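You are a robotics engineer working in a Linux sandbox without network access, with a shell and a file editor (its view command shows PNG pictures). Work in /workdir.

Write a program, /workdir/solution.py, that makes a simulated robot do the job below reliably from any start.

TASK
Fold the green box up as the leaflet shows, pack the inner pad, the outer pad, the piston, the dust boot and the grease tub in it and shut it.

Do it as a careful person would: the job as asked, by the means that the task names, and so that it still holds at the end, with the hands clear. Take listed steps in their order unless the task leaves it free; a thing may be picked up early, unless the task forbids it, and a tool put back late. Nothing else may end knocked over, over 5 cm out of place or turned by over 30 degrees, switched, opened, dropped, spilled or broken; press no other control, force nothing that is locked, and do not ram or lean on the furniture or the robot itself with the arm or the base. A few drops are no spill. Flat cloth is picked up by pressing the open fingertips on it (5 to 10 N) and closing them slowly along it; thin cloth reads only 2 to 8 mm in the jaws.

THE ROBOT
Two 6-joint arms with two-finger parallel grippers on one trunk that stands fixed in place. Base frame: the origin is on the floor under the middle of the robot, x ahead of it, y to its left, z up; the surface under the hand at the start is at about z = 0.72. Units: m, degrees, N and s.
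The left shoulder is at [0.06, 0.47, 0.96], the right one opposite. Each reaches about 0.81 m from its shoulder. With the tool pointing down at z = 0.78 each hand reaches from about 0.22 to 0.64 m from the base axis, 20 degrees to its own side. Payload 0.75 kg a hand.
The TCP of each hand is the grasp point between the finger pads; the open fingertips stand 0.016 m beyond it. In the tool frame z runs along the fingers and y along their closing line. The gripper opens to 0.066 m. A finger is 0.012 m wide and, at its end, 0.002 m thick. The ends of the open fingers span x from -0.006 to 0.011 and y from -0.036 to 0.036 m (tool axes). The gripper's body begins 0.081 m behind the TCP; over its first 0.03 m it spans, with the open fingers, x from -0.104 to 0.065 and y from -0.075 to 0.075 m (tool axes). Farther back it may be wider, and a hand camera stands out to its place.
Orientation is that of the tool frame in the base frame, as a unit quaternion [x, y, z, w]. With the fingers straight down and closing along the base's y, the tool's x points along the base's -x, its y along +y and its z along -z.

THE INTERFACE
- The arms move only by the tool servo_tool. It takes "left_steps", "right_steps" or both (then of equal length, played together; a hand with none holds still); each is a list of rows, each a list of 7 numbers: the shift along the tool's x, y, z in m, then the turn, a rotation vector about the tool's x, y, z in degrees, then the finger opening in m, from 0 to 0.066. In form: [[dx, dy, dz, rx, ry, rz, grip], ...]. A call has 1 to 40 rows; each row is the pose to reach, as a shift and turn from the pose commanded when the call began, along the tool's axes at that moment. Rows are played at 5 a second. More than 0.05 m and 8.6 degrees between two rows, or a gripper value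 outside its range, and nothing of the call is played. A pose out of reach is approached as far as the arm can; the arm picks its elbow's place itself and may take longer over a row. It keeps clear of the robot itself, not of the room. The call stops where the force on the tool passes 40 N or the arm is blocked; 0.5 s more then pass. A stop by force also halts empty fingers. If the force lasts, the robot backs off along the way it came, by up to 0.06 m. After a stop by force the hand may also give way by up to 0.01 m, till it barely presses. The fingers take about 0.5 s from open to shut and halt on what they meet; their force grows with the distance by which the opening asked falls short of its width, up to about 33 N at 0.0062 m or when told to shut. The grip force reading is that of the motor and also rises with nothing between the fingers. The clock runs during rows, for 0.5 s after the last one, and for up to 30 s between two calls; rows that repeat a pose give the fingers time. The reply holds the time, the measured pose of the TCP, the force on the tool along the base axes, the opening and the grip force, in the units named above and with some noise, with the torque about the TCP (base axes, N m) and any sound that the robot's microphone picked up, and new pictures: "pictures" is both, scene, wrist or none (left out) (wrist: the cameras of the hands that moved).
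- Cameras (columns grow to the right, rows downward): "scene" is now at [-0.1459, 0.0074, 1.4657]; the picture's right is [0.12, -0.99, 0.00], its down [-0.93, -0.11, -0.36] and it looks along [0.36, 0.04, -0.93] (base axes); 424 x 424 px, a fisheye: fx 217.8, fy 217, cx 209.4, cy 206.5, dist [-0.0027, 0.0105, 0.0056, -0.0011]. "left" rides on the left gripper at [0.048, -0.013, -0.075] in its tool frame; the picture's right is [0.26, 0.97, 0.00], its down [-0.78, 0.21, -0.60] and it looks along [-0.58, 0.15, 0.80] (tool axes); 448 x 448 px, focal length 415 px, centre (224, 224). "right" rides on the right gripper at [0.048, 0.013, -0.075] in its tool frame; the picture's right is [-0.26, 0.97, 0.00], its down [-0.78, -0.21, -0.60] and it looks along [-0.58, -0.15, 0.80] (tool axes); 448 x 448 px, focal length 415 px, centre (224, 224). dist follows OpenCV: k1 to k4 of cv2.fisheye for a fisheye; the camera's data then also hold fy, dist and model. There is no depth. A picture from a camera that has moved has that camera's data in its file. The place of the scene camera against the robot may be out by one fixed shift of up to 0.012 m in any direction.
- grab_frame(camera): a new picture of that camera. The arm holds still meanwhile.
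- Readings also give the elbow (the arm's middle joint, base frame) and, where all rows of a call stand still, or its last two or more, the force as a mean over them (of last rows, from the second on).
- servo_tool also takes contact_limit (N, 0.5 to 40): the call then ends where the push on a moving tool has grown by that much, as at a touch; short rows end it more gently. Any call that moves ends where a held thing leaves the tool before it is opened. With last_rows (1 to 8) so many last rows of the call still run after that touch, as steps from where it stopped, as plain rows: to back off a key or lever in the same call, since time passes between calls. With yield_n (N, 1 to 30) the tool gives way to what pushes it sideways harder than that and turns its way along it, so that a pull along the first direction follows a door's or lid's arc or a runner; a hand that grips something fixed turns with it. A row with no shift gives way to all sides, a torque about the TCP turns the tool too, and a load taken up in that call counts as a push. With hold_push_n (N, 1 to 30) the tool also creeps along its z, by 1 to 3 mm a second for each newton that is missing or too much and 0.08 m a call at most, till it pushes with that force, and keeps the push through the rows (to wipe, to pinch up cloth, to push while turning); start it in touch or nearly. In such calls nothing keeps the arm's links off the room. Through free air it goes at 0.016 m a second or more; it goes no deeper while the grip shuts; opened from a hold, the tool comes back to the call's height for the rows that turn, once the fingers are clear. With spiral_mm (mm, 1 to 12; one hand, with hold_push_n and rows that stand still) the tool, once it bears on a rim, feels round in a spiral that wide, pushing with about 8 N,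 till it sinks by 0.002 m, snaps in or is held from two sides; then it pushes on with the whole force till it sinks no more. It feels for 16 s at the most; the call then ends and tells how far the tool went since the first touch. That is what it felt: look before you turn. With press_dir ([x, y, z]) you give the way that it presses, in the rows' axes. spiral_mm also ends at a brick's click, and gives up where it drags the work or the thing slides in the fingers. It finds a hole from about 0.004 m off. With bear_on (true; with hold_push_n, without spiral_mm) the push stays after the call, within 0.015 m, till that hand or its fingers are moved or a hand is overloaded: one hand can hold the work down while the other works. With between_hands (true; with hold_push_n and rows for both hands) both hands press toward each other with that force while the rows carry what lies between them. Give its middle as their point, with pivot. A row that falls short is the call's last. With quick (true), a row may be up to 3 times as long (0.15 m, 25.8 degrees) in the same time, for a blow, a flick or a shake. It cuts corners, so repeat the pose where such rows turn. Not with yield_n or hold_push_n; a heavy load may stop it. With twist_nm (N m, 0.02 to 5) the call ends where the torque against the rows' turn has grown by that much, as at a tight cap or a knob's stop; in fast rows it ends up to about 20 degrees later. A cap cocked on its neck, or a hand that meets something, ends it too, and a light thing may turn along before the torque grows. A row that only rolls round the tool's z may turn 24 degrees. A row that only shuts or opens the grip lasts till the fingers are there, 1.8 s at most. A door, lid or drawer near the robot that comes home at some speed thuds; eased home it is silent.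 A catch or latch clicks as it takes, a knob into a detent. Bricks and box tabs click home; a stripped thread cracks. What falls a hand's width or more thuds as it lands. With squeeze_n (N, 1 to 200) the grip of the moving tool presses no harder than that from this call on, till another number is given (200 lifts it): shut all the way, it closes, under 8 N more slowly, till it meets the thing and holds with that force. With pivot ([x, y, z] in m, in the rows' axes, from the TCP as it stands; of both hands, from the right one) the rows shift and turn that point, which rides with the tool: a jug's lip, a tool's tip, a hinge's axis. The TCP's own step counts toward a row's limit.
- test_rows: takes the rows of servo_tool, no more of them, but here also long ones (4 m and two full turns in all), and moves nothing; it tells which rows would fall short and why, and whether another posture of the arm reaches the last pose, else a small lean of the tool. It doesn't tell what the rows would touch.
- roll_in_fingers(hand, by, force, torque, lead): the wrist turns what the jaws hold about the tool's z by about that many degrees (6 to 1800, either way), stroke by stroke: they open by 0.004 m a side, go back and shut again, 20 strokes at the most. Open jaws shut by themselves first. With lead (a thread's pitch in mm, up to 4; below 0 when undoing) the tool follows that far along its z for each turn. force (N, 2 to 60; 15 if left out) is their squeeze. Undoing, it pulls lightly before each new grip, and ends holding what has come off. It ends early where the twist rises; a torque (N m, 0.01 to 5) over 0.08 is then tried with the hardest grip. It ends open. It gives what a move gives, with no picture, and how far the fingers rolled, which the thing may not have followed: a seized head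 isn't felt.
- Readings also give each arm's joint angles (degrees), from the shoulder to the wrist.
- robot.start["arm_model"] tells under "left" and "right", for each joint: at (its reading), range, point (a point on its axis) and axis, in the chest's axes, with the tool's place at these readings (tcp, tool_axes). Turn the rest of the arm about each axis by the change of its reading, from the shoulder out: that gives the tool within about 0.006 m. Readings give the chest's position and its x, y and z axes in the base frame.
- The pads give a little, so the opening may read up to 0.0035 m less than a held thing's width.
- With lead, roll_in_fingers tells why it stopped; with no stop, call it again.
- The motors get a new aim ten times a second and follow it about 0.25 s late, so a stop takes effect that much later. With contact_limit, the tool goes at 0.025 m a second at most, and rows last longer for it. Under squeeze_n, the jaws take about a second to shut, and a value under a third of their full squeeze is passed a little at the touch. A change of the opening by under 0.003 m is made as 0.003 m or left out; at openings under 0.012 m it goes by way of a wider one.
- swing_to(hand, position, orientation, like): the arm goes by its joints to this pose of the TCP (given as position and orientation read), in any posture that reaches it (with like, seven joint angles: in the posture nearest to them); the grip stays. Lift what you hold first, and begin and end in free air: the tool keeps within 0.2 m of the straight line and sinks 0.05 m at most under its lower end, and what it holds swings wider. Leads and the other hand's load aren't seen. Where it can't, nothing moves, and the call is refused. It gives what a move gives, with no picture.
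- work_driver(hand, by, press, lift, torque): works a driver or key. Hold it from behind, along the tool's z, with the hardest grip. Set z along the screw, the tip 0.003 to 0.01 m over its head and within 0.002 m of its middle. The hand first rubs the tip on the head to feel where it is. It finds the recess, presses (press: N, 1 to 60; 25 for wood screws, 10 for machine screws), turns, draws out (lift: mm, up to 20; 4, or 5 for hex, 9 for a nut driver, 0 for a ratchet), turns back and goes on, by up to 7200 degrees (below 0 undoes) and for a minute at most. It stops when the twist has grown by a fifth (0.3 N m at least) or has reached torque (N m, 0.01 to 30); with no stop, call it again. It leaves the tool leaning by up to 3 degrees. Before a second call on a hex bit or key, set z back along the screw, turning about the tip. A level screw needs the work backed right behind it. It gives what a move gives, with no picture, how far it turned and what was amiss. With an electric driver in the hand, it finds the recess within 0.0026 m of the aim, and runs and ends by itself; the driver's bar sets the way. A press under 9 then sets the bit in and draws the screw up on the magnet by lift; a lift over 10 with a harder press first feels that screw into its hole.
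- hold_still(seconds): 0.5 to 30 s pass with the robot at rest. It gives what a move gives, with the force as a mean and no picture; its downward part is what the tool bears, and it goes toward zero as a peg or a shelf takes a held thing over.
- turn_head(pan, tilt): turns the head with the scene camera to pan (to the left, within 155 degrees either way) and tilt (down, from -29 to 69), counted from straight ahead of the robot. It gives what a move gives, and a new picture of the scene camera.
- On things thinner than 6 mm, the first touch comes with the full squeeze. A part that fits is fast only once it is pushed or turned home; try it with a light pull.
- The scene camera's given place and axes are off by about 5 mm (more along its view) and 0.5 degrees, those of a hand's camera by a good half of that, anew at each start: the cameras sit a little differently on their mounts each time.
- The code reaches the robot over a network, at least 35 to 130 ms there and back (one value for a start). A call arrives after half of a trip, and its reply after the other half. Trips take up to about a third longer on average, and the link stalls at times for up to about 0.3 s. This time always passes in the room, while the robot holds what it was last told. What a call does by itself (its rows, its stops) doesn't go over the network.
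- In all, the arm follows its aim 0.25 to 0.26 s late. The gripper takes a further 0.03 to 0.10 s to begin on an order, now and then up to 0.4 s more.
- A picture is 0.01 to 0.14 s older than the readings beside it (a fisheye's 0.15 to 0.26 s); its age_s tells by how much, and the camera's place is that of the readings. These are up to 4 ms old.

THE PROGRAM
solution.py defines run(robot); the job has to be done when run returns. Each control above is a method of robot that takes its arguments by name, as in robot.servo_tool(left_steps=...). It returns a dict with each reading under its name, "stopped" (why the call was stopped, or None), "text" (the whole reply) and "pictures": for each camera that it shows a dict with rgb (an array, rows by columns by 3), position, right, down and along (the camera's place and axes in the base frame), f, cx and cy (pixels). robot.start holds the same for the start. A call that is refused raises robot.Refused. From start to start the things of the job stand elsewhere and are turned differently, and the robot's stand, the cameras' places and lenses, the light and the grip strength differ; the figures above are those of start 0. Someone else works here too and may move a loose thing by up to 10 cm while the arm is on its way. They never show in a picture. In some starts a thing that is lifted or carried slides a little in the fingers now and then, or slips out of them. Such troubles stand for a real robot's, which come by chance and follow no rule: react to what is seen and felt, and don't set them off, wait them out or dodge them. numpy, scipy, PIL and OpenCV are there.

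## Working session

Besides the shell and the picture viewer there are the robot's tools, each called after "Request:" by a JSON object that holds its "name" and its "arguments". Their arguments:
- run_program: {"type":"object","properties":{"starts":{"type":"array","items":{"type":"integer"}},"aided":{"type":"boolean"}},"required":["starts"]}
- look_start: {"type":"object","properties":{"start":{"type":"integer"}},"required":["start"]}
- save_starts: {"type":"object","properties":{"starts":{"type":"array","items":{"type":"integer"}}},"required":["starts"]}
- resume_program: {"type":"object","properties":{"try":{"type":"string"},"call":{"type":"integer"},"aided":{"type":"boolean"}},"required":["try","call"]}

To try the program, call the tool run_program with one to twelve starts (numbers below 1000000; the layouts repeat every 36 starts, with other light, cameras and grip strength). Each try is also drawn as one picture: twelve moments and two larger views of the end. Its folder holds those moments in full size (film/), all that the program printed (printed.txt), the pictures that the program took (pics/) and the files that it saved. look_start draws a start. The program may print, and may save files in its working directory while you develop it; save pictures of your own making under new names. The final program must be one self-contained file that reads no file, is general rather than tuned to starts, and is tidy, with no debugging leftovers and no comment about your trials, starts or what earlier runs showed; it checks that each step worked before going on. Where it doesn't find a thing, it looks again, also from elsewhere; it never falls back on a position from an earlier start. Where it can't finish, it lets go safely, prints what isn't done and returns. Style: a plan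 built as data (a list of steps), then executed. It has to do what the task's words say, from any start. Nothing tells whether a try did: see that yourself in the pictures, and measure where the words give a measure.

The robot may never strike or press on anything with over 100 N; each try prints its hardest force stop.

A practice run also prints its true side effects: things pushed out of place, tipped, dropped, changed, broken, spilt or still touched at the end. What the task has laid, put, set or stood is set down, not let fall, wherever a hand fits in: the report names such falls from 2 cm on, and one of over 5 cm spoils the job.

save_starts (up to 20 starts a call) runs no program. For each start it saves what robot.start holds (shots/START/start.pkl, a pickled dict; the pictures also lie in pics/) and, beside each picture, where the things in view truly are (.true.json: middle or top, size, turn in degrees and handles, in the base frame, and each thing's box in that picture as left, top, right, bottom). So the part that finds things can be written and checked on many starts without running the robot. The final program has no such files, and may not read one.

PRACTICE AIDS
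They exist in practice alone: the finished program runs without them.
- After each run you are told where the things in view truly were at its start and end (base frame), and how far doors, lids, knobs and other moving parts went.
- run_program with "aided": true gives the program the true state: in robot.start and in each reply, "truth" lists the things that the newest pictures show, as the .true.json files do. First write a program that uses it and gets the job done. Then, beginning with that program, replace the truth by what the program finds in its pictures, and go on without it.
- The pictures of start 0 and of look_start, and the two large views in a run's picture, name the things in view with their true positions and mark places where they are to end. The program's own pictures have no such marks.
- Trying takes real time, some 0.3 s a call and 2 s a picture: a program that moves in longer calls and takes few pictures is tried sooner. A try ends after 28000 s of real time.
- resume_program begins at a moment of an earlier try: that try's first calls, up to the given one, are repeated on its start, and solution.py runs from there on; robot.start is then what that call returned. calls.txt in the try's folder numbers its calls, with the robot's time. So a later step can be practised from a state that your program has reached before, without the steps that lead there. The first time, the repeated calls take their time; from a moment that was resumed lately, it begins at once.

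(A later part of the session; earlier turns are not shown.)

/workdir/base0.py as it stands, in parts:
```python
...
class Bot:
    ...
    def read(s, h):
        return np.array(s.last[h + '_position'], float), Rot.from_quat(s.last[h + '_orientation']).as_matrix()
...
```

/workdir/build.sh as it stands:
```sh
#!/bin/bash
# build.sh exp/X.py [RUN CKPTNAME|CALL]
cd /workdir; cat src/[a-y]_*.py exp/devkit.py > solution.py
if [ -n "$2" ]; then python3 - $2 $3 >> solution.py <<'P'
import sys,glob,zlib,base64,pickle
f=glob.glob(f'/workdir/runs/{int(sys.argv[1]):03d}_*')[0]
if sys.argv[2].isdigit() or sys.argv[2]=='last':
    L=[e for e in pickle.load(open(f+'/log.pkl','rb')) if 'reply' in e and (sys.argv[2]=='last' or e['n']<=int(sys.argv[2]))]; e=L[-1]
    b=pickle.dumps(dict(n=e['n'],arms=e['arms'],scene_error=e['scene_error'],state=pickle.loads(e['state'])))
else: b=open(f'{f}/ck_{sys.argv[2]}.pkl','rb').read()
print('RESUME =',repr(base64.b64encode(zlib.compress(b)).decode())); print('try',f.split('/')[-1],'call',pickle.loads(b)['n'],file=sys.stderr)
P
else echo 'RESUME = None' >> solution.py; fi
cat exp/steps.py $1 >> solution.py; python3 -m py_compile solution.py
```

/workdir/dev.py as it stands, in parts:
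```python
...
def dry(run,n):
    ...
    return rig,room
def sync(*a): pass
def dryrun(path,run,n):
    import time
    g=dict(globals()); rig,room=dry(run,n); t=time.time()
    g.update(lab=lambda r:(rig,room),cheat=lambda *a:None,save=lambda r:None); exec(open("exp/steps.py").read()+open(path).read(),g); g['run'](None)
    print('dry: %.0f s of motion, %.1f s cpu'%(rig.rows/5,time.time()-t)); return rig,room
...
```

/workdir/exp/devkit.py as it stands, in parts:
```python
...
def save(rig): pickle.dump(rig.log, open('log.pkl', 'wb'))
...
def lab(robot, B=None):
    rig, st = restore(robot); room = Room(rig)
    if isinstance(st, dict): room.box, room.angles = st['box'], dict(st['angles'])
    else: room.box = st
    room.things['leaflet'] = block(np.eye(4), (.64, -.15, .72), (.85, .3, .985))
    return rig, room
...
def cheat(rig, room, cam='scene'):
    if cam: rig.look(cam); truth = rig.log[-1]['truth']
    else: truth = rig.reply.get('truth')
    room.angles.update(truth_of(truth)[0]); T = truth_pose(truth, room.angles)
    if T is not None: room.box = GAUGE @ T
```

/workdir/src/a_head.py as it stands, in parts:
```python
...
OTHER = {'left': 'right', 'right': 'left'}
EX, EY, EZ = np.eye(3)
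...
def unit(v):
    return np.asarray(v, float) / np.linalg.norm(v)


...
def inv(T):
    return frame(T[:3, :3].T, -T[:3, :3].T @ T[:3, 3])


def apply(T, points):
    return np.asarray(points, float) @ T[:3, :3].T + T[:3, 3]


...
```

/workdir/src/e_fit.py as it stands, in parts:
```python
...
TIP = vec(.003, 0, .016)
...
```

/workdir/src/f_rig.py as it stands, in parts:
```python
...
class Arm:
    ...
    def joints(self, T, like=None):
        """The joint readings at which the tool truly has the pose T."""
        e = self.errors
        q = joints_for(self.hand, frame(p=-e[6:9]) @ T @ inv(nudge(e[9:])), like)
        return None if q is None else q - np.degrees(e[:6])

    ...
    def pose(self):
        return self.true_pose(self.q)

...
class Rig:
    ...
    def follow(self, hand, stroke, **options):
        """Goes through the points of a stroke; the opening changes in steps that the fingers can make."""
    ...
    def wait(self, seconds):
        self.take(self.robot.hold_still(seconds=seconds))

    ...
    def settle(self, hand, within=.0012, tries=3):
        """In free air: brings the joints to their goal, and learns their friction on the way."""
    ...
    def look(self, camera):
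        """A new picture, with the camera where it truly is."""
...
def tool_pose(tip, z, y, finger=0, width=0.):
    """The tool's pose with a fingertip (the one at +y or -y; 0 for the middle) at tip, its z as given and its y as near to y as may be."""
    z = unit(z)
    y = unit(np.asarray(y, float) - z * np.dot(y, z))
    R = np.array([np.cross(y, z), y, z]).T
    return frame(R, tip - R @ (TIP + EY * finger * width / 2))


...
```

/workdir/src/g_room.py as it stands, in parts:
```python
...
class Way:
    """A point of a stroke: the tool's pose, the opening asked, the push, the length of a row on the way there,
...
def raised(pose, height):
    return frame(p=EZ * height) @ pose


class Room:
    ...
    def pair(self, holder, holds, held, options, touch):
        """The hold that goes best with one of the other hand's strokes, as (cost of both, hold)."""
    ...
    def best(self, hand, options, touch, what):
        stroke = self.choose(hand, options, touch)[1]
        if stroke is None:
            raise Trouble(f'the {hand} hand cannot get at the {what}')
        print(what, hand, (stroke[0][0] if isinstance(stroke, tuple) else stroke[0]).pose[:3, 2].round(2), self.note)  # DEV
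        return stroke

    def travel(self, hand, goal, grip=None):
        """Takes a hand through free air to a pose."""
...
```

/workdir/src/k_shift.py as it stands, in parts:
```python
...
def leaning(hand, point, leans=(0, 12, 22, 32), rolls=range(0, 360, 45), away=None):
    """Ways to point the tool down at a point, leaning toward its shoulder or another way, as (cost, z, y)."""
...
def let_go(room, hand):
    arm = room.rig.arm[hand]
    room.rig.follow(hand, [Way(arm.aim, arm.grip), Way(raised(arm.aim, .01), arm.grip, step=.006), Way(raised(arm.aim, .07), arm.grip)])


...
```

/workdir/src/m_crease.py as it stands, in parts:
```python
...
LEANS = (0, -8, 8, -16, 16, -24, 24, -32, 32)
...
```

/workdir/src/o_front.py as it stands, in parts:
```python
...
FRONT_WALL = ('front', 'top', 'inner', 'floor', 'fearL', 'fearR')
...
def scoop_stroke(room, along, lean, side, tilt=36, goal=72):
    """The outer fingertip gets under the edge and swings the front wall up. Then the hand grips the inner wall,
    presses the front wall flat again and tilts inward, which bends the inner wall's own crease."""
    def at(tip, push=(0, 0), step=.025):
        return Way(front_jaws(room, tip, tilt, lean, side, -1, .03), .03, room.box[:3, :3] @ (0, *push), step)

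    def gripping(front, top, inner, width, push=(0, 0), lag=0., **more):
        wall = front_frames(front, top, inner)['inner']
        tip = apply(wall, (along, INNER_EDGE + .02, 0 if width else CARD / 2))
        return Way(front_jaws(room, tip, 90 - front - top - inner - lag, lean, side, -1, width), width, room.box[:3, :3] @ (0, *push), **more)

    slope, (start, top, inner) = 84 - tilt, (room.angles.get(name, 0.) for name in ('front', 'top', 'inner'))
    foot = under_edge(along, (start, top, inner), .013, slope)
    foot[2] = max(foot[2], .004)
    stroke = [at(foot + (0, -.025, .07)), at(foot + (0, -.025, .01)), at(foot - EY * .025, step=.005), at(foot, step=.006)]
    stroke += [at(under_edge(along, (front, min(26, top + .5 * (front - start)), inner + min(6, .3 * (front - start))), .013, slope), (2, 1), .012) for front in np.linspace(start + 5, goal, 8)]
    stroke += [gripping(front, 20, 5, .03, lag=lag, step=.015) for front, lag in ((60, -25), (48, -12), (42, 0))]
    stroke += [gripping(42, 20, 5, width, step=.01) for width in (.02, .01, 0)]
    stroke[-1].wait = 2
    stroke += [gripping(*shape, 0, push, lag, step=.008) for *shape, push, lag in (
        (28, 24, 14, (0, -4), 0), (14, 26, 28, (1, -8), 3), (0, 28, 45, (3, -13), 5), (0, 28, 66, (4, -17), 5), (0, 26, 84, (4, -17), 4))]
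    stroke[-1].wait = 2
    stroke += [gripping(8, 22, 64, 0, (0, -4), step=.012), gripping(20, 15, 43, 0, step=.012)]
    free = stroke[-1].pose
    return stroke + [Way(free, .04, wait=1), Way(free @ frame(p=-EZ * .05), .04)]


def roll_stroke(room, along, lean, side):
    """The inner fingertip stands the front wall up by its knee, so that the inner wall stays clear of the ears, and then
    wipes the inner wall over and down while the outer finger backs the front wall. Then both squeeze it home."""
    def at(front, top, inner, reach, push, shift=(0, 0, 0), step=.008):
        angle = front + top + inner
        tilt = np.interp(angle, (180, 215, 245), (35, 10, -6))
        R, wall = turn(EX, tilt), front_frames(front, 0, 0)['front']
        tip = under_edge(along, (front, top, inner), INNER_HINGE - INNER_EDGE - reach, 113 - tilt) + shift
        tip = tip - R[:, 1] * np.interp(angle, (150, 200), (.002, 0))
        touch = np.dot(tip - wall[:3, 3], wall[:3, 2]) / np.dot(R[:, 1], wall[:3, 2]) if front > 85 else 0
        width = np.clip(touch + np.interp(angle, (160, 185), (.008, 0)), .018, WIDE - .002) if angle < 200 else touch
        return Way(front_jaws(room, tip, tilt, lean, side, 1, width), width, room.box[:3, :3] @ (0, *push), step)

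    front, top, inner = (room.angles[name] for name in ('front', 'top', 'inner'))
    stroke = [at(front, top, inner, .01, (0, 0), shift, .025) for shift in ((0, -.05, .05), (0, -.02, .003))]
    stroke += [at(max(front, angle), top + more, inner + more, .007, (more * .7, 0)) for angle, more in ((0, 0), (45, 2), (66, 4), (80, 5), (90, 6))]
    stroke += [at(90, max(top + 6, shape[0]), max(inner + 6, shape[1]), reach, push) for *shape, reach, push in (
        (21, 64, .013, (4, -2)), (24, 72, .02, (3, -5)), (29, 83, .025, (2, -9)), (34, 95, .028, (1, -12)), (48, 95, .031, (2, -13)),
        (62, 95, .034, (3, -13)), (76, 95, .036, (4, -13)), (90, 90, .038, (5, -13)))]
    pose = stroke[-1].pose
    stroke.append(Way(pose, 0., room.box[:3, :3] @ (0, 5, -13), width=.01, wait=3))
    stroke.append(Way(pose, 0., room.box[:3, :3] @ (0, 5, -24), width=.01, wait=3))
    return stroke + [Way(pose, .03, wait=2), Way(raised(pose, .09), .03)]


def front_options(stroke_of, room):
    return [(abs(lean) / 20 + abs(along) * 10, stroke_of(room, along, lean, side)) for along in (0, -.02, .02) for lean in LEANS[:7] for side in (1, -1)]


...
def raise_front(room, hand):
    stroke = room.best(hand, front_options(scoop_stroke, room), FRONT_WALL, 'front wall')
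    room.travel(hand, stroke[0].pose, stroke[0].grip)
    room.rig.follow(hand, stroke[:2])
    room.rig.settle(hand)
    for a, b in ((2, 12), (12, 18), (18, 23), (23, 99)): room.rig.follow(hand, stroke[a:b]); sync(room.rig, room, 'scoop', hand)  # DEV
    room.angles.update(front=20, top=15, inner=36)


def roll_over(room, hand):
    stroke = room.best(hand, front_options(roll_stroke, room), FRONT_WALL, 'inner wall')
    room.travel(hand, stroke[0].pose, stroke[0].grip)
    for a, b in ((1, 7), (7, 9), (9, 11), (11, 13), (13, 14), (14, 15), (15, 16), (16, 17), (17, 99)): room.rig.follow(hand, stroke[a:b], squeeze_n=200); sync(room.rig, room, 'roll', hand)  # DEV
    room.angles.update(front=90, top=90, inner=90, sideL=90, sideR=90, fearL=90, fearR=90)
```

Request:
{"name": "resume_program", "arguments": {"try": "050_start34", "call": 204, "aided": true}}

```text
start 34: the program ran to its end; ended at 655 s after 113 calls; force stops 1, the hardest at 40 N; side effects: pad box is still touched; picture: runs/051_start34/film.png
truly, at the start (base frame, m): green box middle [0.419, 0.02, 0.721], turned -4.0 degrees; inner pad middle [0.285, -0.14, 0.728], turned -55.0 degrees; green box inside top [0.419, 0.022, 0.723], turned -4.0 degrees; outer pad middle [0.587, -0.21, 0.728], turned -152.0 degrees; piston middle [0.32, -0.273, 0.733], turned 165.0 degrees; dust boot middle [0.4, -0.21, 0.728], turned -4.0 degrees; grease tub middle [0.615, -0.116, 0.732], turned -122.0 degrees; green box back wall middle [0.426, 0.12, 0.721], turned to -0.0 degrees (shut 90.0, open 0.0); green box left side middle [0.293, 0.028, 0.721], turned to 0.0 degrees (shut 90.0, open 0.0); green box front wall middle [0.412, -0.081, 0.721], turned to -0.0 degrees (shut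 90.0, open 0.0); green box right side middle [0.544, 0.011, 0.721], turned to 0.0 degrees (shut 90.0, open 0.0); green box left back ear middle [0.3, 0.128, 0.721], turned to 0.0 degrees (shut 90.0, open 0.0); green box right back ear middle [0.551, 0.111, 0.721], turned to 0.0 degrees (shut 90.0, open 0.0); green box wall top middle [0.41, -0.108, 0.721], turned to -0.0 degrees (shut 90.0, open 0.0); green box lid middle [0.432, 0.216, 0.721], turned to 0.0 degrees (shut 90.0, open 0.0); green box left front ear middle [0.286, -0.074, 0.721], turned to -0.0 degrees (shut 90.0, open 0.0)
truly, at the end (base frame, m): green box middle [0.397, 0.011, 0.721], turned -2.0 degrees; inner pad middle [0.284, -0.191, 0.728], turned -42.0 degrees; green box inside top [0.397, 0.012, 0.723], turned -2.0 degrees; outer pad middle [0.587, -0.21, 0.728], turned -152.0 degrees; piston middle [0.32, -0.273, 0.733], turned 165.0 degrees; dust boot middle [0.4, -0.21, 0.728], turned -4.0 degrees; grease tub middle [0.615, -0.116, 0.732], turned -122.0 degrees; green box back wall middle [0.402, 0.111, 0.722], turned to 0.3 degrees (shut 90.0, open 0.0); green box inner wall middle [0.394, -0.076, 0.777], turned to 69.7 degrees (shut 90.0, open 0.0); green box right back ear middle [0.474, 0.081, 0.745], turned to 90.1 degrees (shut 90.0, open 0.0); green box left back ear middle [0.327, 0.086, 0.745], turned to 90.8 degrees (shut 90.0, open 0.0); green box wall top middle [0.393, -0.096, 0.763], turned to 29.7 degrees (shut 90.0, open 0.0); green box front wall middle [0.393, -0.081, 0.74], turned to 51.6 degrees (shut 90.0, open 0.0); green box right front ear middle [0.466, -0.066, 0.745], turned to 89.4 degrees (shut 90.0, open 0.0); green box right side middle [0.498, 0.006, 0.746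], turned to 91.8 degrees (shut 90.0, open 0.0); green box left side middle [0.297, 0.015, 0.746], turned to 91.9 degrees (shut 90.0, open 0.0)
truly, parts that move: green box back wall turns from 90 (shut) to 0 (open) degrees: -0 at the start, -0 to 0.3 on the way, 0.3 at the end; green box left side turns from 90 (shut) to 0 (open) degrees: 0 at the start, 0 to 160.4 on the way, 91.9 at the end; green box front wall turns from 90 (shut) to 0 (open) degrees: -0 at the start, -0.2 to 90.6 on the way, 51.6 at the end; green box right side turns from 90 (shut) to 0 (open) degrees: 0 at the start, 0 to 160.4 on the way, 91.8 at the end; green box left back ear turns from 90 (shut) to 0 (open) degrees: 0 at the start, -76.9 to 172 on the way, 90.8 at the end; green box right back ear turns from 90 (shut) to 0 (open) degrees: 0 at the start, -76.9 to 172 on the way, 90.1 at the end; green box wall top turns from 90 (shut) to 0 (open) degrees: -0 at the start, -0.1 to 58.9 on the way, 29.7 at the end; green box lid turns from 90 (shut) to 0 (open) degrees: 0 at the start, -0.3 to 0 on the way, -0.3 at the end
sideR right [ 0.02  0.28 -0.96] cost 2.12 slack 13 gap 13 q [42. 53. 52. 13. 62. 42.]
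273 nudge      tip 111 -43 29.2 miss 3.1 -3.0 -4.8 F 23 17 -9 w 0.0 g 16 | sideR 92 | 357 12 721 y-4 t0
275 SET        |  | 357 12 721 y-4 t0
279 free       |  | 357 12 721 y-4 t0
floor left [ 0.  0. -1.] cost 0.39 slack 14 gap 40 q [ 55.  43.  70.   2.  66. 133.]
285 dragged    |  | 395 11 721 y-3 t0
floor left [-0.03 -0.56 -0.83] cost 0.00 slack 23 gap 22 q [38. 35. 97. 51. 37. -2.]
inner wall right [ 0.    0.07 -1.  ] cost 0.03 slack 24 gap 54 q [44. 32. 94.  4. 50. 46.]
294 work       tip 0 -125 32.7 miss 0.1 -3.0 -2.8 F -9 -24 12 w 65.9 g 0 | inner 16 top 36 | 396 11 721 y-2 t0
296 SET        | inner 1 top 13 | 396 11 721 y-2 t0
front wall right [ 0.03  0.59 -0.81] cost 0.24 slack 15 gap 42 q [ 30.  21. 121.  65.  31. -20.]
301 scoop      tip -19 -71 95.8 miss 1.0 0.4 1.8 F -9 -11 4 w 30.1 g 1 | front 70 inner 8 top 26 | 397 11 721 y-2 t0
302 scoop      tip -18 -124 64.5 miss 1.8 1.1 2.0 F 9 10 -0 w 1.9 g 21 | front 44 inner 5 top 17 | 397 11 721 y-2 t0
303 scoop      tip -18 -120 26.6 miss 1.6 2.5 -1.2 F -5 -13 17 w 1.9 g 21 | front -0 inner 92 top 22 | 397 11 721 y-2 t0
304 scoop      tip -19 -144 93.3 miss 0.9 -0.8 -1.8 F 8 10 -7 w 40.0 g 0 | front 14 inner 46 top 15 | 397 11 721 y-2 t0
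305 SET        |  | 397 11 721 y-2 t0
inner wall right [ 0.03  0.57 -0.82] cost 0.04 slack 16 gap 19 q [ 27.  24. 119.  63.  33. -22.]
307 roll       tip 1 -74 56.9 miss 1.0 2.1 3.4 F -10 -11 5 w 17.9 g 0 | front 85 inner 50 top 19 | 397 11 721 y-2 t0
308 roll       tip 1 -66 47.6 miss 0.8 -0.3 -0.3 F -9 -12 8 w 27.8 g 0 | front 90 inner 68 top 26 | 397 11 721 y-2 t0
309 roll       tip -2 -66 31.5 miss -1.9 -2.2 -5.5 F 3 2 9 w 27.5 g 2 | front 85 inner 108 top 30 | 397 11 721 y-3 t0
310 roll       tip -5 -66 16.2 miss -4.7 0.5 -7.2 F -10 -14 6 w 25.0 g 1 | front 90 inner 127 | 397 11 721 y-3 t0
311 roll       tip -4 -69 10.5 miss -4.4 1.2 -6.4 F 2 4 11 w 17.0 g 7 | front 91 inner 129 top 39 | 397 11 721 y-2 t0
312 roll       tip -4 -72 6.5 miss -4.0 1.5 -5.7 F 3 4 11 w 11.8 g 8 | inner 123 top 53 | 397 11 721 y-2 t0
313 roll       tip -4 -73 5.6 miss -4.1 0.2 -6.6 F 7 8 14 w 9.0 g 21 | inner 122 top 58 | 397 11 721 y-2 t0
314 roll       tip -4 -73 5.0 miss -3.9 0.2 -7.2 F 4 4 21 w 9.0 g 22 | inner 120 top 59 | 397 11 721 y-2 t0
315 roll       tip -0 -74 98.4 miss -0.3 -0.7 -3.8 F 0 1 -8 w 29.8 g 0 | front 52 inner 70 top 30 | 397 11 721 y-2 t0
316 SET        |  | 397 11 721 y-2 t0
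```

```bash
cd /workdir
grep -vE "^floor|cost" runs/051_start34/printed.txt | cut -c1-150 | head -32
cat >> src/o_front.py <<'P'


def ridge_options(room, hand, force=20.):
    """Ways to press on the knee of the rolled wall with shut fingertips."""
    options = []
    for along in (-.085, -.07, -.055, .055, .07, .085):
        point = apply(room.box, (along, -.0725, .0525))
        for away in (EY, unit(EY + EX * np.sign(along)), EX * np.sign(along)):
            for cost, z, y in leaning(hand, point, (10, 20, 30), (0, 180, 90, 270), room.box[:3, :3] @ away):
                down = tool_pose(point, z, y)
                options.append((cost + 1.5 * abs(np.dot(down[:3, 0], room.box[:3, 0])),
                                [Way(raised(down, .06), 0.), Way(raised(down, .012), 0.), Way(down, 0., -EZ * 6, .004, wait=1), Way(down, 0., -EZ * force, wait=2)]))
    return options, FRONT_WALL + ('sideL', 'sideR')
P
cat > exp/e3.py <<'P'
def run(robot):
    rig, room = lab(robot)
    try:
        arm = rig.arm['right']; T = arm.pose; arm.goal = arm.q
        rig.follow('right', [Way(raised(T, .016), .016, wait=2)]); sync(rig, room, 'up', 'right')
        rig.follow('right', [Way(raised(T, .016), 0., wait=3)], squeeze_n=200); sync(rig, room, 'pinch', 'right')
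        let_go(room, 'left')
        stroke = room.best('left', *ridge_options(room, 'left'), 'ridge')
        room.travel('left', stroke[0].pose, 0.); rig.follow('left', stroke[1:2]); rig.settle('left')
        rig.follow('left', stroke[2:3]); sync(rig, room, 'touch', 'left')
        rig.follow('right', [Way(raised(T, .016), 0., -EZ * 8, wait=1)]); sync(rig, room, 'pull', 'right')
        for f in (12, 18, 24, 30):
            ok = rig.follow('left', [Way(stroke[2].pose, 0., -EZ * f, wait=4)]); rig.look('left'); rig.reply['truth'] = rig.log[-1]['truth']; sync(rig, room, 'press', 'left')
            if not ok: break
        rig.follow('right', [Way(raised(T, .016), .03, wait=3)]); rig.look('left'); rig.reply['truth'] = rig.log[-1]['truth']; sync(rig, room, 'open', 'right')
        let_go(room, 'left'); cheat(rig, room, 'left'); sync(rig, room, 'SET')
    except Trouble as e: print('TROUBLE', e)
    finally:
        save(rig)
P
cat > /tmp/t.py <<'P'
import sys; sys.path.insert(0,'/workdir')
from dev import *
rig,room=dry(51,314); a=rig.arm['right']; a.q=a.joints(raised(a.pose,.016),a.q)
s=room.best('left', *ridge_options(room, 'left'), 'ridge'); print(apply(inv(room.box)@s[2].pose,TIP), s[2].pose[:3,:3])
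P
python3 /tmp/t.py
```

```text
207 bearL      tip -111 99 27.7 miss 0.1 -0.1 -1.2 F -5 4 7 w 41.0 g 0 | bearL 45 fearL -42 sideL 84 | 430 49 721 y2 t0
208 bearL      tip -91 68 33.4 miss 2.5 2.3 -1.0 F -7 8 6 w 45.1 g 0 | bearL 105 | 430 49 721 y2 t0
209 bearL      tip -100 36 29.6 miss 1.6 0.7 -2.1 F -4 7 8 w 8.0 g 13 | bearL 172 sideL 85 sideR 93 | 432 46 721 y0 t0
211 SET        | bearL 91 sideL 83 | 432 46 721 y0 t0
215 free       |  | 433 46 721 y0 t0
219 fearL      tip -116 -103 26.9 miss -2.7 -0.6 -1.9 F -10 -8 4 w 41.0 g 0 | fearL 38 sideL 85 | 433 46 721 y0 t0
220 fearL      tip -94 -69 32.3 miss -0.2 -2.4 -2.1 F -9 -12 4 w 41.9 g 0 | fearL 107 | 433 46 721 y0 t0
221 fearL      tip -100 -40 29.4 miss 1.2 -3.5 -2.4 F -9 -18 7 w 7.4 g 13 | fearL 172 | 434 48 721 y1 t0
223 SET        | fearL 91 | 434 48 721 y1 t0
227 free       |  | 434 47 721 y1 t0
231 nudge      tip -108 -41 33.9 miss -1.3 -0.7 -0.1 F -12 -18 4 w 0.0 g 16 | bearR -41 sideL 92 | 434 47 721 y1 t0
233 SET        |  | 434 47 721 y1 t0
237 free       |  | 435 46 721 y1 t0
243 dragged    | fearR -41 | 356 12 721 y-3 t0
249 bearR      tip 113 100 27.9 miss 2.4 1.3 1.0 F 19 -9 -8 w 41.9 g 0 | bearR 39 sideR 85 | 357 12 721 y-2 t0
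250 bearR      tip 96 64 32.4 miss 3.5 0.7 -0.0 F -14 10 6 w 41.9 g 0 | bearR 115 | 357 12 721 y-2 t0
251 bearR      tip 103 37 32.9 miss 1.6 1.7 1.5 F -18 12 6 w 7.4 g 14 | bearR 172 | 357 12 721 y-2 t0
253 SET        | bearR 90 sideR 83 | 357 12 721 y-2 t0
257 free       |  | 357 13 721 y-2 t0
261 fearR      tip 111 -101 22.3 miss 0.4 -2.7 -4.6 F 12 7 -9 w 42.2 g 0 | fearR 43 | 358 13 721 y-3 t0
262 fearR      tip 93 -64 30.9 miss 0.1 -0.8 -1.5 F -11 -9 5 w 42.2 g 0 | fearR 109 | 358 13 721 y-3 t0
263 fearR      tip 104 -38 30.1 miss 2.2 -3.0 -1.3 F -14 -14 5 w 7.0 g 11 | fearR 172 | 358 14 721 y-3 t0
265 SET        | fearR 90 | 358 14 721 y-3 t0
269 free       |  | 358 13 721 y-3 t0
273 nudge      tip 111 -43 29.2 miss 3.1 -3.0 -4.8 F 23 17 -9 w 0.0 g 16 | sideR 92 | 357 12 721 y-4 t0
275 SET        |  | 357 12 721 y-4 t0
279 free       |  | 357 12 721 y-4 t0
285 dragged    |  | 395 11 721 y-3 t0
294 work       tip 0 -125 32.7 miss 0.1 -3.0 -2.8 F -9 -24 12 w 65.9 g 0 | inner 16 top 36 | 396 11 721 y-2 t0
296 SET        | inner 1 top 13 | 396 11 721 y-2 t0
301 scoop      tip -19 -71 95.8 miss 1.0 0.4 1.8 F -9 -11 4 w 30.1 g 1 | front 70 inner 8 top 26 | 397 11 721 y-2 t0
302 scoop      tip -18 -124 64.5 miss 1.8 1.1 2.0 F 9 10 -0 w 1.9 g 21 | front 44 inner 5 top 17 | 397 11 721 y-2 t0
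ridge left [ 0.34 -0.37 -0.87] cost 4.86 slack 16 gap 5 q [ 68.  35.  86. -17.  33. -57.]
[-0.085 -0.072  0.052] [[ 0.742  0.581  0.335]
 [ 0.671 -0.642 -0.371]
 [ 0.     0.5   -0.866]]
```

```bash
cd /workdir; ./build.sh exp/e3.py 51 314
```

```text
try 051_start34 call 314
```

Request:
{"name": "resume_program", "arguments": {"try": "051_start34", "call": 314, "aided": true}}

```text
start 34: the program ran to its end; ended at 678 s after 21 calls; force stops 0; side effects: pad box inner is still touched; picture: runs/052_start34/film.png
truly, at the start (base frame, m): green box middle [0.419, 0.02, 0.721], turned -4.0 degrees; inner pad middle [0.285, -0.14, 0.728], turned -55.0 degrees; green box inside top [0.419, 0.022, 0.723], turned -4.0 degrees; outer pad middle [0.587, -0.21, 0.728], turned -152.0 degrees; piston middle [0.32, -0.273, 0.733], turned 165.0 degrees; dust boot middle [0.4, -0.21, 0.728], turned -4.0 degrees; grease tub middle [0.615, -0.116, 0.732], turned -122.0 degrees; green box back wall middle [0.426, 0.12, 0.721], turned to -0.0 degrees (shut 90.0, open 0.0); green box left side middle [0.293, 0.028, 0.721], turned to 0.0 degrees (shut 90.0, open 0.0); green box front wall middle [0.412, -0.081, 0.721], turned to -0.0 degrees (shut 90.0, open 0.0); green box right side middle [0.544, 0.011, 0.721], turned to 0.0 degrees (shut 90.0, open 0.0); green box left back ear middle [0.3, 0.128, 0.721], turned to 0.0 degrees (shut 90.0, open 0.0); green box right back ear middle [0.551, 0.111, 0.721], turned to 0.0 degrees (shut 90.0, open 0.0); green box wall top middle [0.41, -0.108, 0.721], turned to -0.0 degrees (shut 90.0, open 0.0); green box lid middle [0.432, 0.216, 0.721], turned to 0.0 degrees (shut 90.0, open 0.0); green box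 left front ear middle [0.286, -0.074, 0.721], turned to -0.0 degrees (shut 90.0, open 0.0)
truly, at the end (base frame, m): green box middle [0.403, 0.009, 0.721], turned -3.0 degrees; inner pad middle [0.284, -0.191, 0.728], turned -42.0 degrees; outer pad middle [0.587, -0.21, 0.728], turned -152.0 degrees; piston middle [0.32, -0.273, 0.733], turned 165.0 degrees; dust boot middle [0.4, -0.21, 0.728], turned -4.0 degrees; grease tub middle [0.615, -0.116, 0.732], turned -122.0 degrees; green box wall top middle [0.399, -0.069, 0.772], turned to 50.0 degrees (shut 90.0, open 0.0); green box inner wall middle [0.4, -0.051, 0.757], turned to 92.4 degrees (shut 90.0, open 0.0); green box front wall middle [0.399, -0.07, 0.746], turned to 85.1 degrees (shut 90.0, open 0.0); green box left front ear middle [0.328, -0.061, 0.745], turned to 89.5 degrees (shut 90.0, open 0.0); green box left side middle [0.303, 0.014, 0.746], turned to 91.8 degrees (shut 90.0, open 0.0); green box right side middle [0.504, 0.004, 0.746], turned to 91.8 degrees (shut 90.0, open 0.0); green box back wall middle [0.408, 0.11, 0.722], turned to 0.0 degrees (shut 90.0, open 0.0); green box lid middle [0.413, 0.205, 0.722], turned to -0.0 degrees (shut 90.0, open 0.0); green box left lid wing middle [0.298, 0.214, 0.722], turned to 0.6 degrees (shut 90.0, open 0.0); coolant outlet middle [0.283, -0.373, 0.749], turned -90.0 degrees
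truly, parts that move: green box back wall turns from 90 (shut) to 0 (open) degrees: -0 at the start, -0 to 2 on the way, 0 at the end; green box left side turns from 90 (shut) to 0 (open) degrees: 0 at the start, 0 to 94.4 on the way, 91.8 at the end; green box front wall turns from 90 (shut) to 0 (open) degrees: -0 at the start, -0.2 to 90.6 on the way, 85.1 at the end; green box right side turns from 90 (shut) to 0 (open) degrees: 0 at the start, 0 to 92.6 on the way, 91.8 at the end; green box left back ear turns from 90 (shut) to 0 (open) degrees: 0 at the start, -42.5 to 172 on the way, 90.8 at the end; green box right back ear turns from 90 (shut) to 0 (open) degrees: 0 at the start, -41.3 to 172 on the way, 90 at the end; green box wall top turns from 90 (shut) to 0 (open) degrees: -0 at the start, -0 to 64.3 on the way, 50 at the end; green box lid turns from 90 (shut) to 0 (open) degrees: 0 at the start, -0.4 to 0.6 on the way, -0 at the end
315 up         tip -5 -71 24.2 miss -1.5 1.9 3.2 F 12 21 -10 w 15.0 g 4 | bearL 91 bearR 90 fearL 90 front 90 inner 124 sideL 92 sideR 92 | 397 10 722 y-2 t0
316 pinch      tip -5 -72 24.8 miss -0.8 0.7 3.8 F 6 10 -3 w 10.2 g 20 |  | 398 11 722 y-2 t0
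ridge left [ 0.34 -0.37 -0.87] cost 4.85 slack 16 gap 5 q [ 68.  35.  86. -17.  33. -57.]
322 touch      tip -86 -74 54.3 miss -1.5 -1.5 1.8 F -4 9 12 w 0.0 g 17 | back 1 inner 120 | 403 13 730 y-1 t5
323 pull       tip -1 -71 31.0 miss 3.2 1.7 10.0 F 10 14 -2 w 9.0 g 17 |  | 403 12 729 y-2 t4
325 press      tip -86 -75 54.1 miss -0.9 -2.1 1.6 F -2 2 15 w 0.0 g 16 | top 59 | 403 12 728 y-2 t4
327 press      tip -86 -75 53.9 miss -0.8 -2.1 1.4 F -4 8 20 w 0.0 g 17 |  | 403 12 728 y-2 t4
329 press      tip -86 -75 53.8 miss -0.9 -2.1 1.3 F 1 -3 23 w 0.0 g 16 |  | 403 11 728 y-2 t4
331 press      tip -86 -75 53.7 miss -0.9 -2.0 1.2 F 2 -6 28 w 0.0 g 17 | inner 119 top 60 | 403 11 728 y-2 t4
333 open       tip -1 -71 31.7 miss 3.0 2.1 10.7 F 5 8 -6 w 30.1 g 0 | back 0 fearL 91 inner 90 top 64 | 403 11 724 y-2 t2
stopped: None ['row 7 (row 7: the arm would meet the other arm; short by 0.019 m and 0.0 degrees)']
335 SET        | fearL 90 front 85 inner 92 top 50 | 403 9 721 y-3 t0
```

```bash
cd /workdir
python3 - <<'P'
s=open('src/o_front.py').read()
s=s[:s.index('\n\ndef ridge_options')]
s=s.replace("(0, 28, 45, (3, -13), 5), (0, 28, 66, (4, -17), 5), (0, 26, 84, (4, -17), 4))]","(0, 28, 45, (3, -13), 5), (0, 26, 67, (4, -17), 4))]")
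s=s.replace("gripping(8, 22, 64, 0, (0, -4), step=.012), gripping(20, 15, 43, 0, step=.012)","gripping(8, 22, 54, 0, (0, -4), step=.012), gripping(20, 15, 35, 0, step=.012)")
s=s.replace("(180, 215, 245), (35, 10, -6)","(180, 208, 232), (35, 10, -6)")
a=s.index("        (21, 64, .013"); b=s.index("    return stroke + [Way(pose, .03, wait=2)")
s=s[:a]+'''        (22, 58, .013, (5, -2)), (27, 68, .018, (6, -6)), (35, 74, .021, (8, -9)), (48, 75, .024, (9, -8)), (62, 76, .028, (9, -6)),
        (76, 78, .033, (8, -4)), (82, 84, .037, (8, -4)), (82, 96, .038, (7, -4)))]
    pose = stroke[-1].pose
    stroke.append(Way(pose, 0., room.box[:3, :3] @ (0, 6, -4), width=.01, wait=4))
    stroke.append(Way(pose, 0., room.box[:3, :3] @ (0, 6, -14), width=.01, wait=3))
'''+s[b:]
s=s.replace("((1, 7), (7, 9), (9, 11), (11, 13), (13, 14), (14, 15), (15, 16), (16, 17), (17, 99))","((1, 7), (7, 9), (9, 10), (10, 11), (11, 12), (12, 13), (13, 14), (14, 15), (15, 16), (16, 17), (17, 99))")
s=s.replace("((2, 12), (12, 18), (18, 23), (23, 99))","((2, 12), (12, 18), (18, 22), (22, 99))")
open('src/o_front.py','w').write(s)
P
cat > exp/e4.py <<'P'
def run(robot):
    rig, room = lab(robot)
    try:
        raise_front(room, 'right'); cheat(rig, room, 'right'); sync(rig, room, 'SET')
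        roll_over(room, 'right'); cheat(rig, room, 'right'); sync(rig, room, 'SET')
    except Trouble as e: print('TROUBLE', e)
    finally:
        save(rig)
P
cat > /tmp/t.py <<'P'
import sys; sys.path.insert(0,'/workdir')
from dev import *
dryrun('exp/e4.py',51,296)
P
python3 /tmp/t.py;  ./build.sh exp/e4.py 51 296
```

```text
front wall right [ 0.03  0.59 -0.81] cost 0.04 slack 19 gap 42 q [ 29.  23. 117.  62.  33. -18.]
inner wall right [ 0.03  0.57 -0.82] cost 0.03 slack 16 gap 18 q [ 27.  24. 119.  62.  33. -21.]
dry: 35 s of motion, 0.3 s cputry 051_start34 call 295
```

Request:
{"name": "resume_program", "arguments": {"try": "051_start34", "call": 296, "aided": true}}

```text
start 34: the program ran to its end; ended at 655 s after 22 calls; force stops 0; side effects: pad box is still touched; picture: runs/053_start34/film.png
truly, at the start (base frame, m): green box middle [0.419, 0.02, 0.721], turned -4.0 degrees; inner pad middle [0.285, -0.14, 0.728], turned -55.0 degrees; green box inside top [0.419, 0.022, 0.723], turned -4.0 degrees; outer pad middle [0.587, -0.21, 0.728], turned -152.0 degrees; piston middle [0.32, -0.273, 0.733], turned 165.0 degrees; dust boot middle [0.4, -0.21, 0.728], turned -4.0 degrees; grease tub middle [0.615, -0.116, 0.732], turned -122.0 degrees; green box back wall middle [0.426, 0.12, 0.721], turned to -0.0 degrees (shut 90.0, open 0.0); green box left side middle [0.293, 0.028, 0.721], turned to 0.0 degrees (shut 90.0, open 0.0); green box front wall middle [0.412, -0.081, 0.721], turned to -0.0 degrees (shut 90.0, open 0.0); green box right side middle [0.544, 0.011, 0.721], turned to 0.0 degrees (shut 90.0, open 0.0); green box left back ear middle [0.3, 0.128, 0.721], turned to 0.0 degrees (shut 90.0, open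 0.0); green box right back ear middle [0.551, 0.111, 0.721], turned to 0.0 degrees (shut 90.0, open 0.0); green box wall top middle [0.41, -0.108, 0.721], turned to -0.0 degrees (shut 90.0, open 0.0); green box lid middle [0.432, 0.216, 0.721], turned to 0.0 degrees (shut 90.0, open 0.0); green box left front ear middle [0.286, -0.074, 0.721], turned to -0.0 degrees (shut 90.0, open 0.0)
truly, at the end (base frame, m): green box middle [0.397, 0.011, 0.721], turned -2.0 degrees; inner pad middle [0.284, -0.191, 0.728], turned -42.0 degrees; green box inside top [0.397, 0.013, 0.723], turned -2.0 degrees; outer pad middle [0.587, -0.21, 0.728], turned -152.0 degrees; piston middle [0.32, -0.273, 0.733], turned 165.0 degrees; dust boot middle [0.4, -0.211, 0.728], turned -7.0 degrees; grease tub middle [0.615, -0.116, 0.732], turned -122.0 degrees; green box back wall middle [0.402, 0.112, 0.722], turned to 0.3 degrees (shut 90.0, open 0.0); green box inner wall middle [0.393, -0.078, 0.78], turned to 69.2 degrees (shut 90.0, open 0.0); green box wall top middle [0.393, -0.096, 0.763], turned to 21.1 degrees (shut 90.0, open 0.0); green box front wall middle [0.393, -0.08, 0.741], turned to 52.0 degrees (shut 90.0, open 0.0); green box right front ear middle [0.466, -0.065, 0.745], turned to 89.4 degrees (shut 90.0, open 0.0); green box right side middle [0.498, 0.007, 0.746], turned to 91.8 degrees (shut 90.0, open 0.0); green box left side middle [0.297, 0.015, 0.746], turned to 91.8 degrees (shut 90.0, open 0.0); green box lid middle [0.406, 0.207, 0.722], turned to -0.4 degrees (shut 90.0, open 0.0); green box left lid wing middle [0.291, 0.215, 0.722], turned to 0.3 degrees (shut 90.0, open 0.0)
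truly, parts that move: green box back wall turns from 90 (shut) to 0 (open) degrees: -0 at the start, -0 to 0.3 on the way, 0.3 at the end; green box left side turns from 90 (shut) to 0 (open) degrees: 0 at the start, 0 to 94.4 on the way, 91.8 at the end; green box front wall turns from 90 (shut) to 0 (open) degrees: -0 at the start, -0.2 to 91.1 on the way, 52 at the end; green box right side turns from 90 (shut) to 0 (open) degrees: 0 at the start, 0 to 92.6 on the way, 91.8 at the end; green box left back ear turns from 90 (shut) to 0 (open) degrees: 0 at the start, -42.5 to 172 on the way, 90.8 at the end; green box right back ear turns from 90 (shut) to 0 (open) degrees: 0 at the start, -41.3 to 172 on the way, 90.1 at the end; green box wall top turns from 90 (shut) to 0 (open) degrees: -0 at the start, -0 to 42.9 on the way, 21.1 at the end; green box lid turns from 90 (shut) to 0 (open) degrees: 0 at the start, -0.4 to 0 on the way, -0.4 at the end
front wall right [ 0.03  0.59 -0.81] cost 0.04 slack 19 gap 42 q [ 29.  23. 117.  62.  33. -18.]
300 scoop      tip -0 -72 94.0 miss -0.0 -0.8 -0.0 F -10 -11 4 w 30.4 g 0 | bearL 91 bearR 90 fearL 90 front 70 inner 8 sideL 92 sideR 92 | 397 11 721 y-2 t0
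301 scoop      tip 1 -123 65.2 miss 1.3 2.1 2.6 F 10 11 0 w 1.9 g 22 | front 46 inner 4 | 397 11 721 y-2 t0
302 scoop      tip 1 -128 29.1 miss 1.2 1.5 -0.2 F -5 -10 16 w 2.2 g 21 | front -0 inner 70 | 397 11 721 y-2 t0
303 scoop      tip -0 -152 90.5 miss -0.2 0.5 -1.7 F 10 9 -8 w 40.0 g 0 | front 14 inner 34 | 397 11 721 y-2 t0
304 SET        |  | 397 11 721 y-2 t0
inner wall right [ 0.03  0.57 -0.82] cost 0.03 slack 16 gap 18 q [ 26.  25. 120.  64.  33. -24.]
306 roll       tip 1 -78 56.7 miss 0.6 -0.2 2.2 F -7 -10 7 w 17.9 g 0 | fearR 90 front 85 inner 41 top 21 | 397 11 721 y-2 t0
307 roll       tip 0 -67 49.8 miss 0.3 -0.0 1.0 F -7 -12 9 w 23.7 g 0 | front 91 inner 57 top 32 | 397 11 721 y-2 t0
308 roll       tip -0 -63 45.4 miss -0.3 1.9 -0.2 F -8 -14 10 w 27.8 g 1 | fearL 91 fearR 91 inner 68 top 36 | 397 11 721 y-2 t0
309 roll       tip -0 -62 42.9 miss -0.2 2.3 2.1 F -9 -20 11 w 28.8 g 3 | fearL 96 fearR 96 inner 72 top 41 | 397 11 721 y-2 t0
310 roll       tip -0 -61 40.3 miss -0.3 3.3 6.4 F -11 -24 14 w 29.8 g 6 | fearL 106 fearR 106 inner 78 top 43 | 397 11 721 y-2 t0
311 roll       tip 1 -62 30.5 miss 1.1 3.6 6.9 F -10 -21 15 w 28.8 g 8 | fearL 98 fearR 98 inner 97 top 42 | 397 11 721 y-2 t0
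312 roll       tip 2 -66 24.6 miss 2.4 3.1 8.5 F 1 -8 16 w 22.7 g 14 | fearL 94 fearR 94 inner 115 top 39 | 397 11 721 y-2 t0
313 roll       tip 3 -68 21.8 miss 3.1 4.9 8.5 F 10 8 5 w 17.9 g 18 | fearL 92 fearR 92 inner 122 top 40 | 397 11 721 y-2 t0
314 roll       tip 3 -68 21.8 miss 3.2 4.7 8.5 F 10 9 5 w 17.6 g 17 |  | 397 11 721 y-2 t0
315 roll       tip 3 -68 21.5 miss 3.2 4.7 8.2 F -8 -17 9 w 17.6 g 17 | top 41 | 397 11 721 y-2 t0
316 roll       tip -3 -73 97.7 miss -3.2 -0.9 -5.6 F 0 -0 -8 w 30.4 g 0 | fearL 89 fearR 89 front 52 inner 69 top 21 | 397 11 721 y-2 t0
317 SET        |  | 397 11 721 y-2 t0
```

```bash
cd /workdir
python3 - <<'P'
s=open('src/o_front.py').read()
s=s.replace("(0, 28, 45, (3, -13), 5), (0, 26, 67, (4, -17), 4))]","(0, 28, 45, (3, -13), 5), (0, 28, 66, (4, -17), 5), (0, 26, 82, (4, -17), 4))]")
s=s.replace("gripping(8, 22, 54, 0, (0, -4), step=.012), gripping(20, 15, 35, 0, step=.012)","gripping(8, 22, 64, 0, (0, -4), step=.012), gripping(20, 15, 43, 0, step=.012)")
s=s.replace("((2, 12), (12, 18), (18, 22), (22, 99))","((2, 12), (12, 18), (18, 23), (23, 99))")
a=s.index("        (22, 58, .013"); b=s.index("def front_options")
s=s[:a]+'''        (22, 64, .012, (4, -2)), (27, 74, .015, (3, -6)), (33, 84, .018, (3, -10)), (38, 94, .023, (3, -10)), (43, 103, .029, (4, -7)),
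        (48, 111, .035, (4, -5)), (56, 114, .038, (4, -4)))]
    return stroke + [Way(stroke[-1].pose, 0., room.box[:3, :3] @ (0, 2, -4), width=.01, wait=4)]


def ridge_options(room, hand):
    """Ways to press on the knee of the rolled wall with shut fingertips."""
    options = []
    for along in (-.085, -.07, -.055):
        point = apply(room.box, (along, -.0712, .053))
        for away in (EY, unit(EY - EX), -EX):
            for cost, z, y in leaning(hand, point, (10, 18, 26), range(0, 360, 45), room.box[:3, :3] @ away):
                down = tool_pose(point, z, y)
                options.append((cost + 3 * abs(np.dot(down[:3, 0], room.box[:3, 0])) ** 2, [Way(raised(down, .06), 0.), Way(raised(down, .012), 0.), Way(down, 0., -EZ * 6, .004, wait=1)]))
    return options, FRONT_WALL + ('sideL', 'sideR')


'''+s[b:]
a=s.index("def roll_over")
s=s[:a]+'''def roll_over(room, hand):
    rig, other = room.rig, OTHER[hand]
    options = [(abs(lean) / 20 + abs(along - .05) * 10, roll_stroke(room, along, lean, side)) for along in (.035, .05, .065) for lean in LEANS[:5] for side in (1, -1)]
    cost, stroke = room.pair(hand, options, FRONT_WALL, *ridge_options(room, other)); print('pair', cost)
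    room.best(hand, [(0, stroke)], FRONT_WALL, 'roll')
    room.travel(hand, stroke[0].pose, stroke[0].grip)
    for a, b in ((1, 7), (7, 9), (9, 11), (11, 13), (13, 14)): rig.follow(hand, stroke[a:b], squeeze_n=200); sync(rig, room, 'roll', hand)  # DEV
    rig.follow(hand, stroke[-1:], squeeze_n=9); sync(rig, room, 'pinch', hand)
    room.angles.update(front=90, top=50, inner=120)
    let_go(room, other)
    press = room.best(other, *ridge_options(room, other), 'ridge'); print(apply(inv(room.box) @ press[2].pose, TIP).round(3), press[2].pose[:3, 0].round(2))
    room.travel(other, press[0].pose, 0.); rig.follow(other, press[1:2]); rig.settle(other)
    rig.follow(other, press[2:]); sync(rig, room, 'touch', other)
    for f in (14, 20, 26):
        ok = rig.follow(other, [Way(press[2].pose, 0., -EZ * f, wait=4)]); cheat(rig, room, other); sync(rig, room, 'press', other); print('   w', rig.arm[hand].width)
    rig.follow(hand, [Way(stroke[-1].pose, 0., -EZ * 12, wait=4)], squeeze_n=200); cheat(rig, room, other); sync(rig, room, 'squeeze', hand)
    rig.wait(6); cheat(rig, room, other); sync(rig, room, 'wait', other)
    rig.follow(hand, [Way(stroke[-1].pose, .03, wait=3)]); cheat(rig, room, other); sync(rig, room, 'open', hand)
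    rig.follow(other, [Way(press[2].pose, 0.), Way(press[1].pose, 0., step=.006)]); cheat(rig, room, other); sync(rig, room, 'off', other)
    rig.follow(hand, [Way(raised(stroke[-1].pose, .09), .03)])
'''
open('src/o_front.py','w').write(s)
P
python3 /tmp/t.py;  ./build.sh exp/e4.py 51 296
```

```text
front wall right [ 0.03  0.59 -0.81] cost 0.04 slack 15 gap 42 q [ 29.  23. 117.  62.  33. -18.]
pair 1.4666241571772045
roll right [ 0.03  0.57 -0.82] cost 0.60 slack 11 gap 21 q [ 24.  27. 112.  57.  36. -17.]
ridge left [ 0.21 -0.23 -0.95] cost 0.71 slack 17 gap 12 q [ 66.  39.  74.  -5.  50. 156.]
[-0.085 -0.071  0.053] [-0.07 -0.97  0.22]Traceback (most recent call last):
  File "/tmp/t.py", line 3, in <module>
    dryrun('exp/e4.py',51,296)
    ~~~~~~^^^^^^^^^^^^^^^^^^^^
  File "/workdir/dev.py", line 48, in dryrun
    g.update(lab=lambda r:(rig,room),cheat=lambda *a:None,save=lambda r:None); exec(open("exp/steps.py").read()+open(path).read(),g); g['run'](None)
                                                                                                                                      ~~~~~~~~^^^^^^
  File "<string>", line 24, in run
  File "/workdir/src/o_front.py", line 122, in roll_over
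    ok = rig.follow(other, [Way(press[2].pose, 0., -EZ * f, wait=4)]); cheat(rig, room, other); sync(rig, room, 'press', other); print('   w', rig.arm[hand].width)
                                                                       ^^^^^
NameError: name 'cheat' is not defined. Did you mean: 'sheet'?
try 051_start34 call 295
```

```bash
cd /workdir; sed -i 's/^def sync(\*a): pass/def sync(*a): pass\ndef cheat(*a): pass/' dev.py; python3 /tmp/t.py | tail -2;  ./build.sh exp/e4.py 51 296
```

```text
   w 0.0
dry: 56 s of motion, 0.9 s cputry 051_start34 call 295
```

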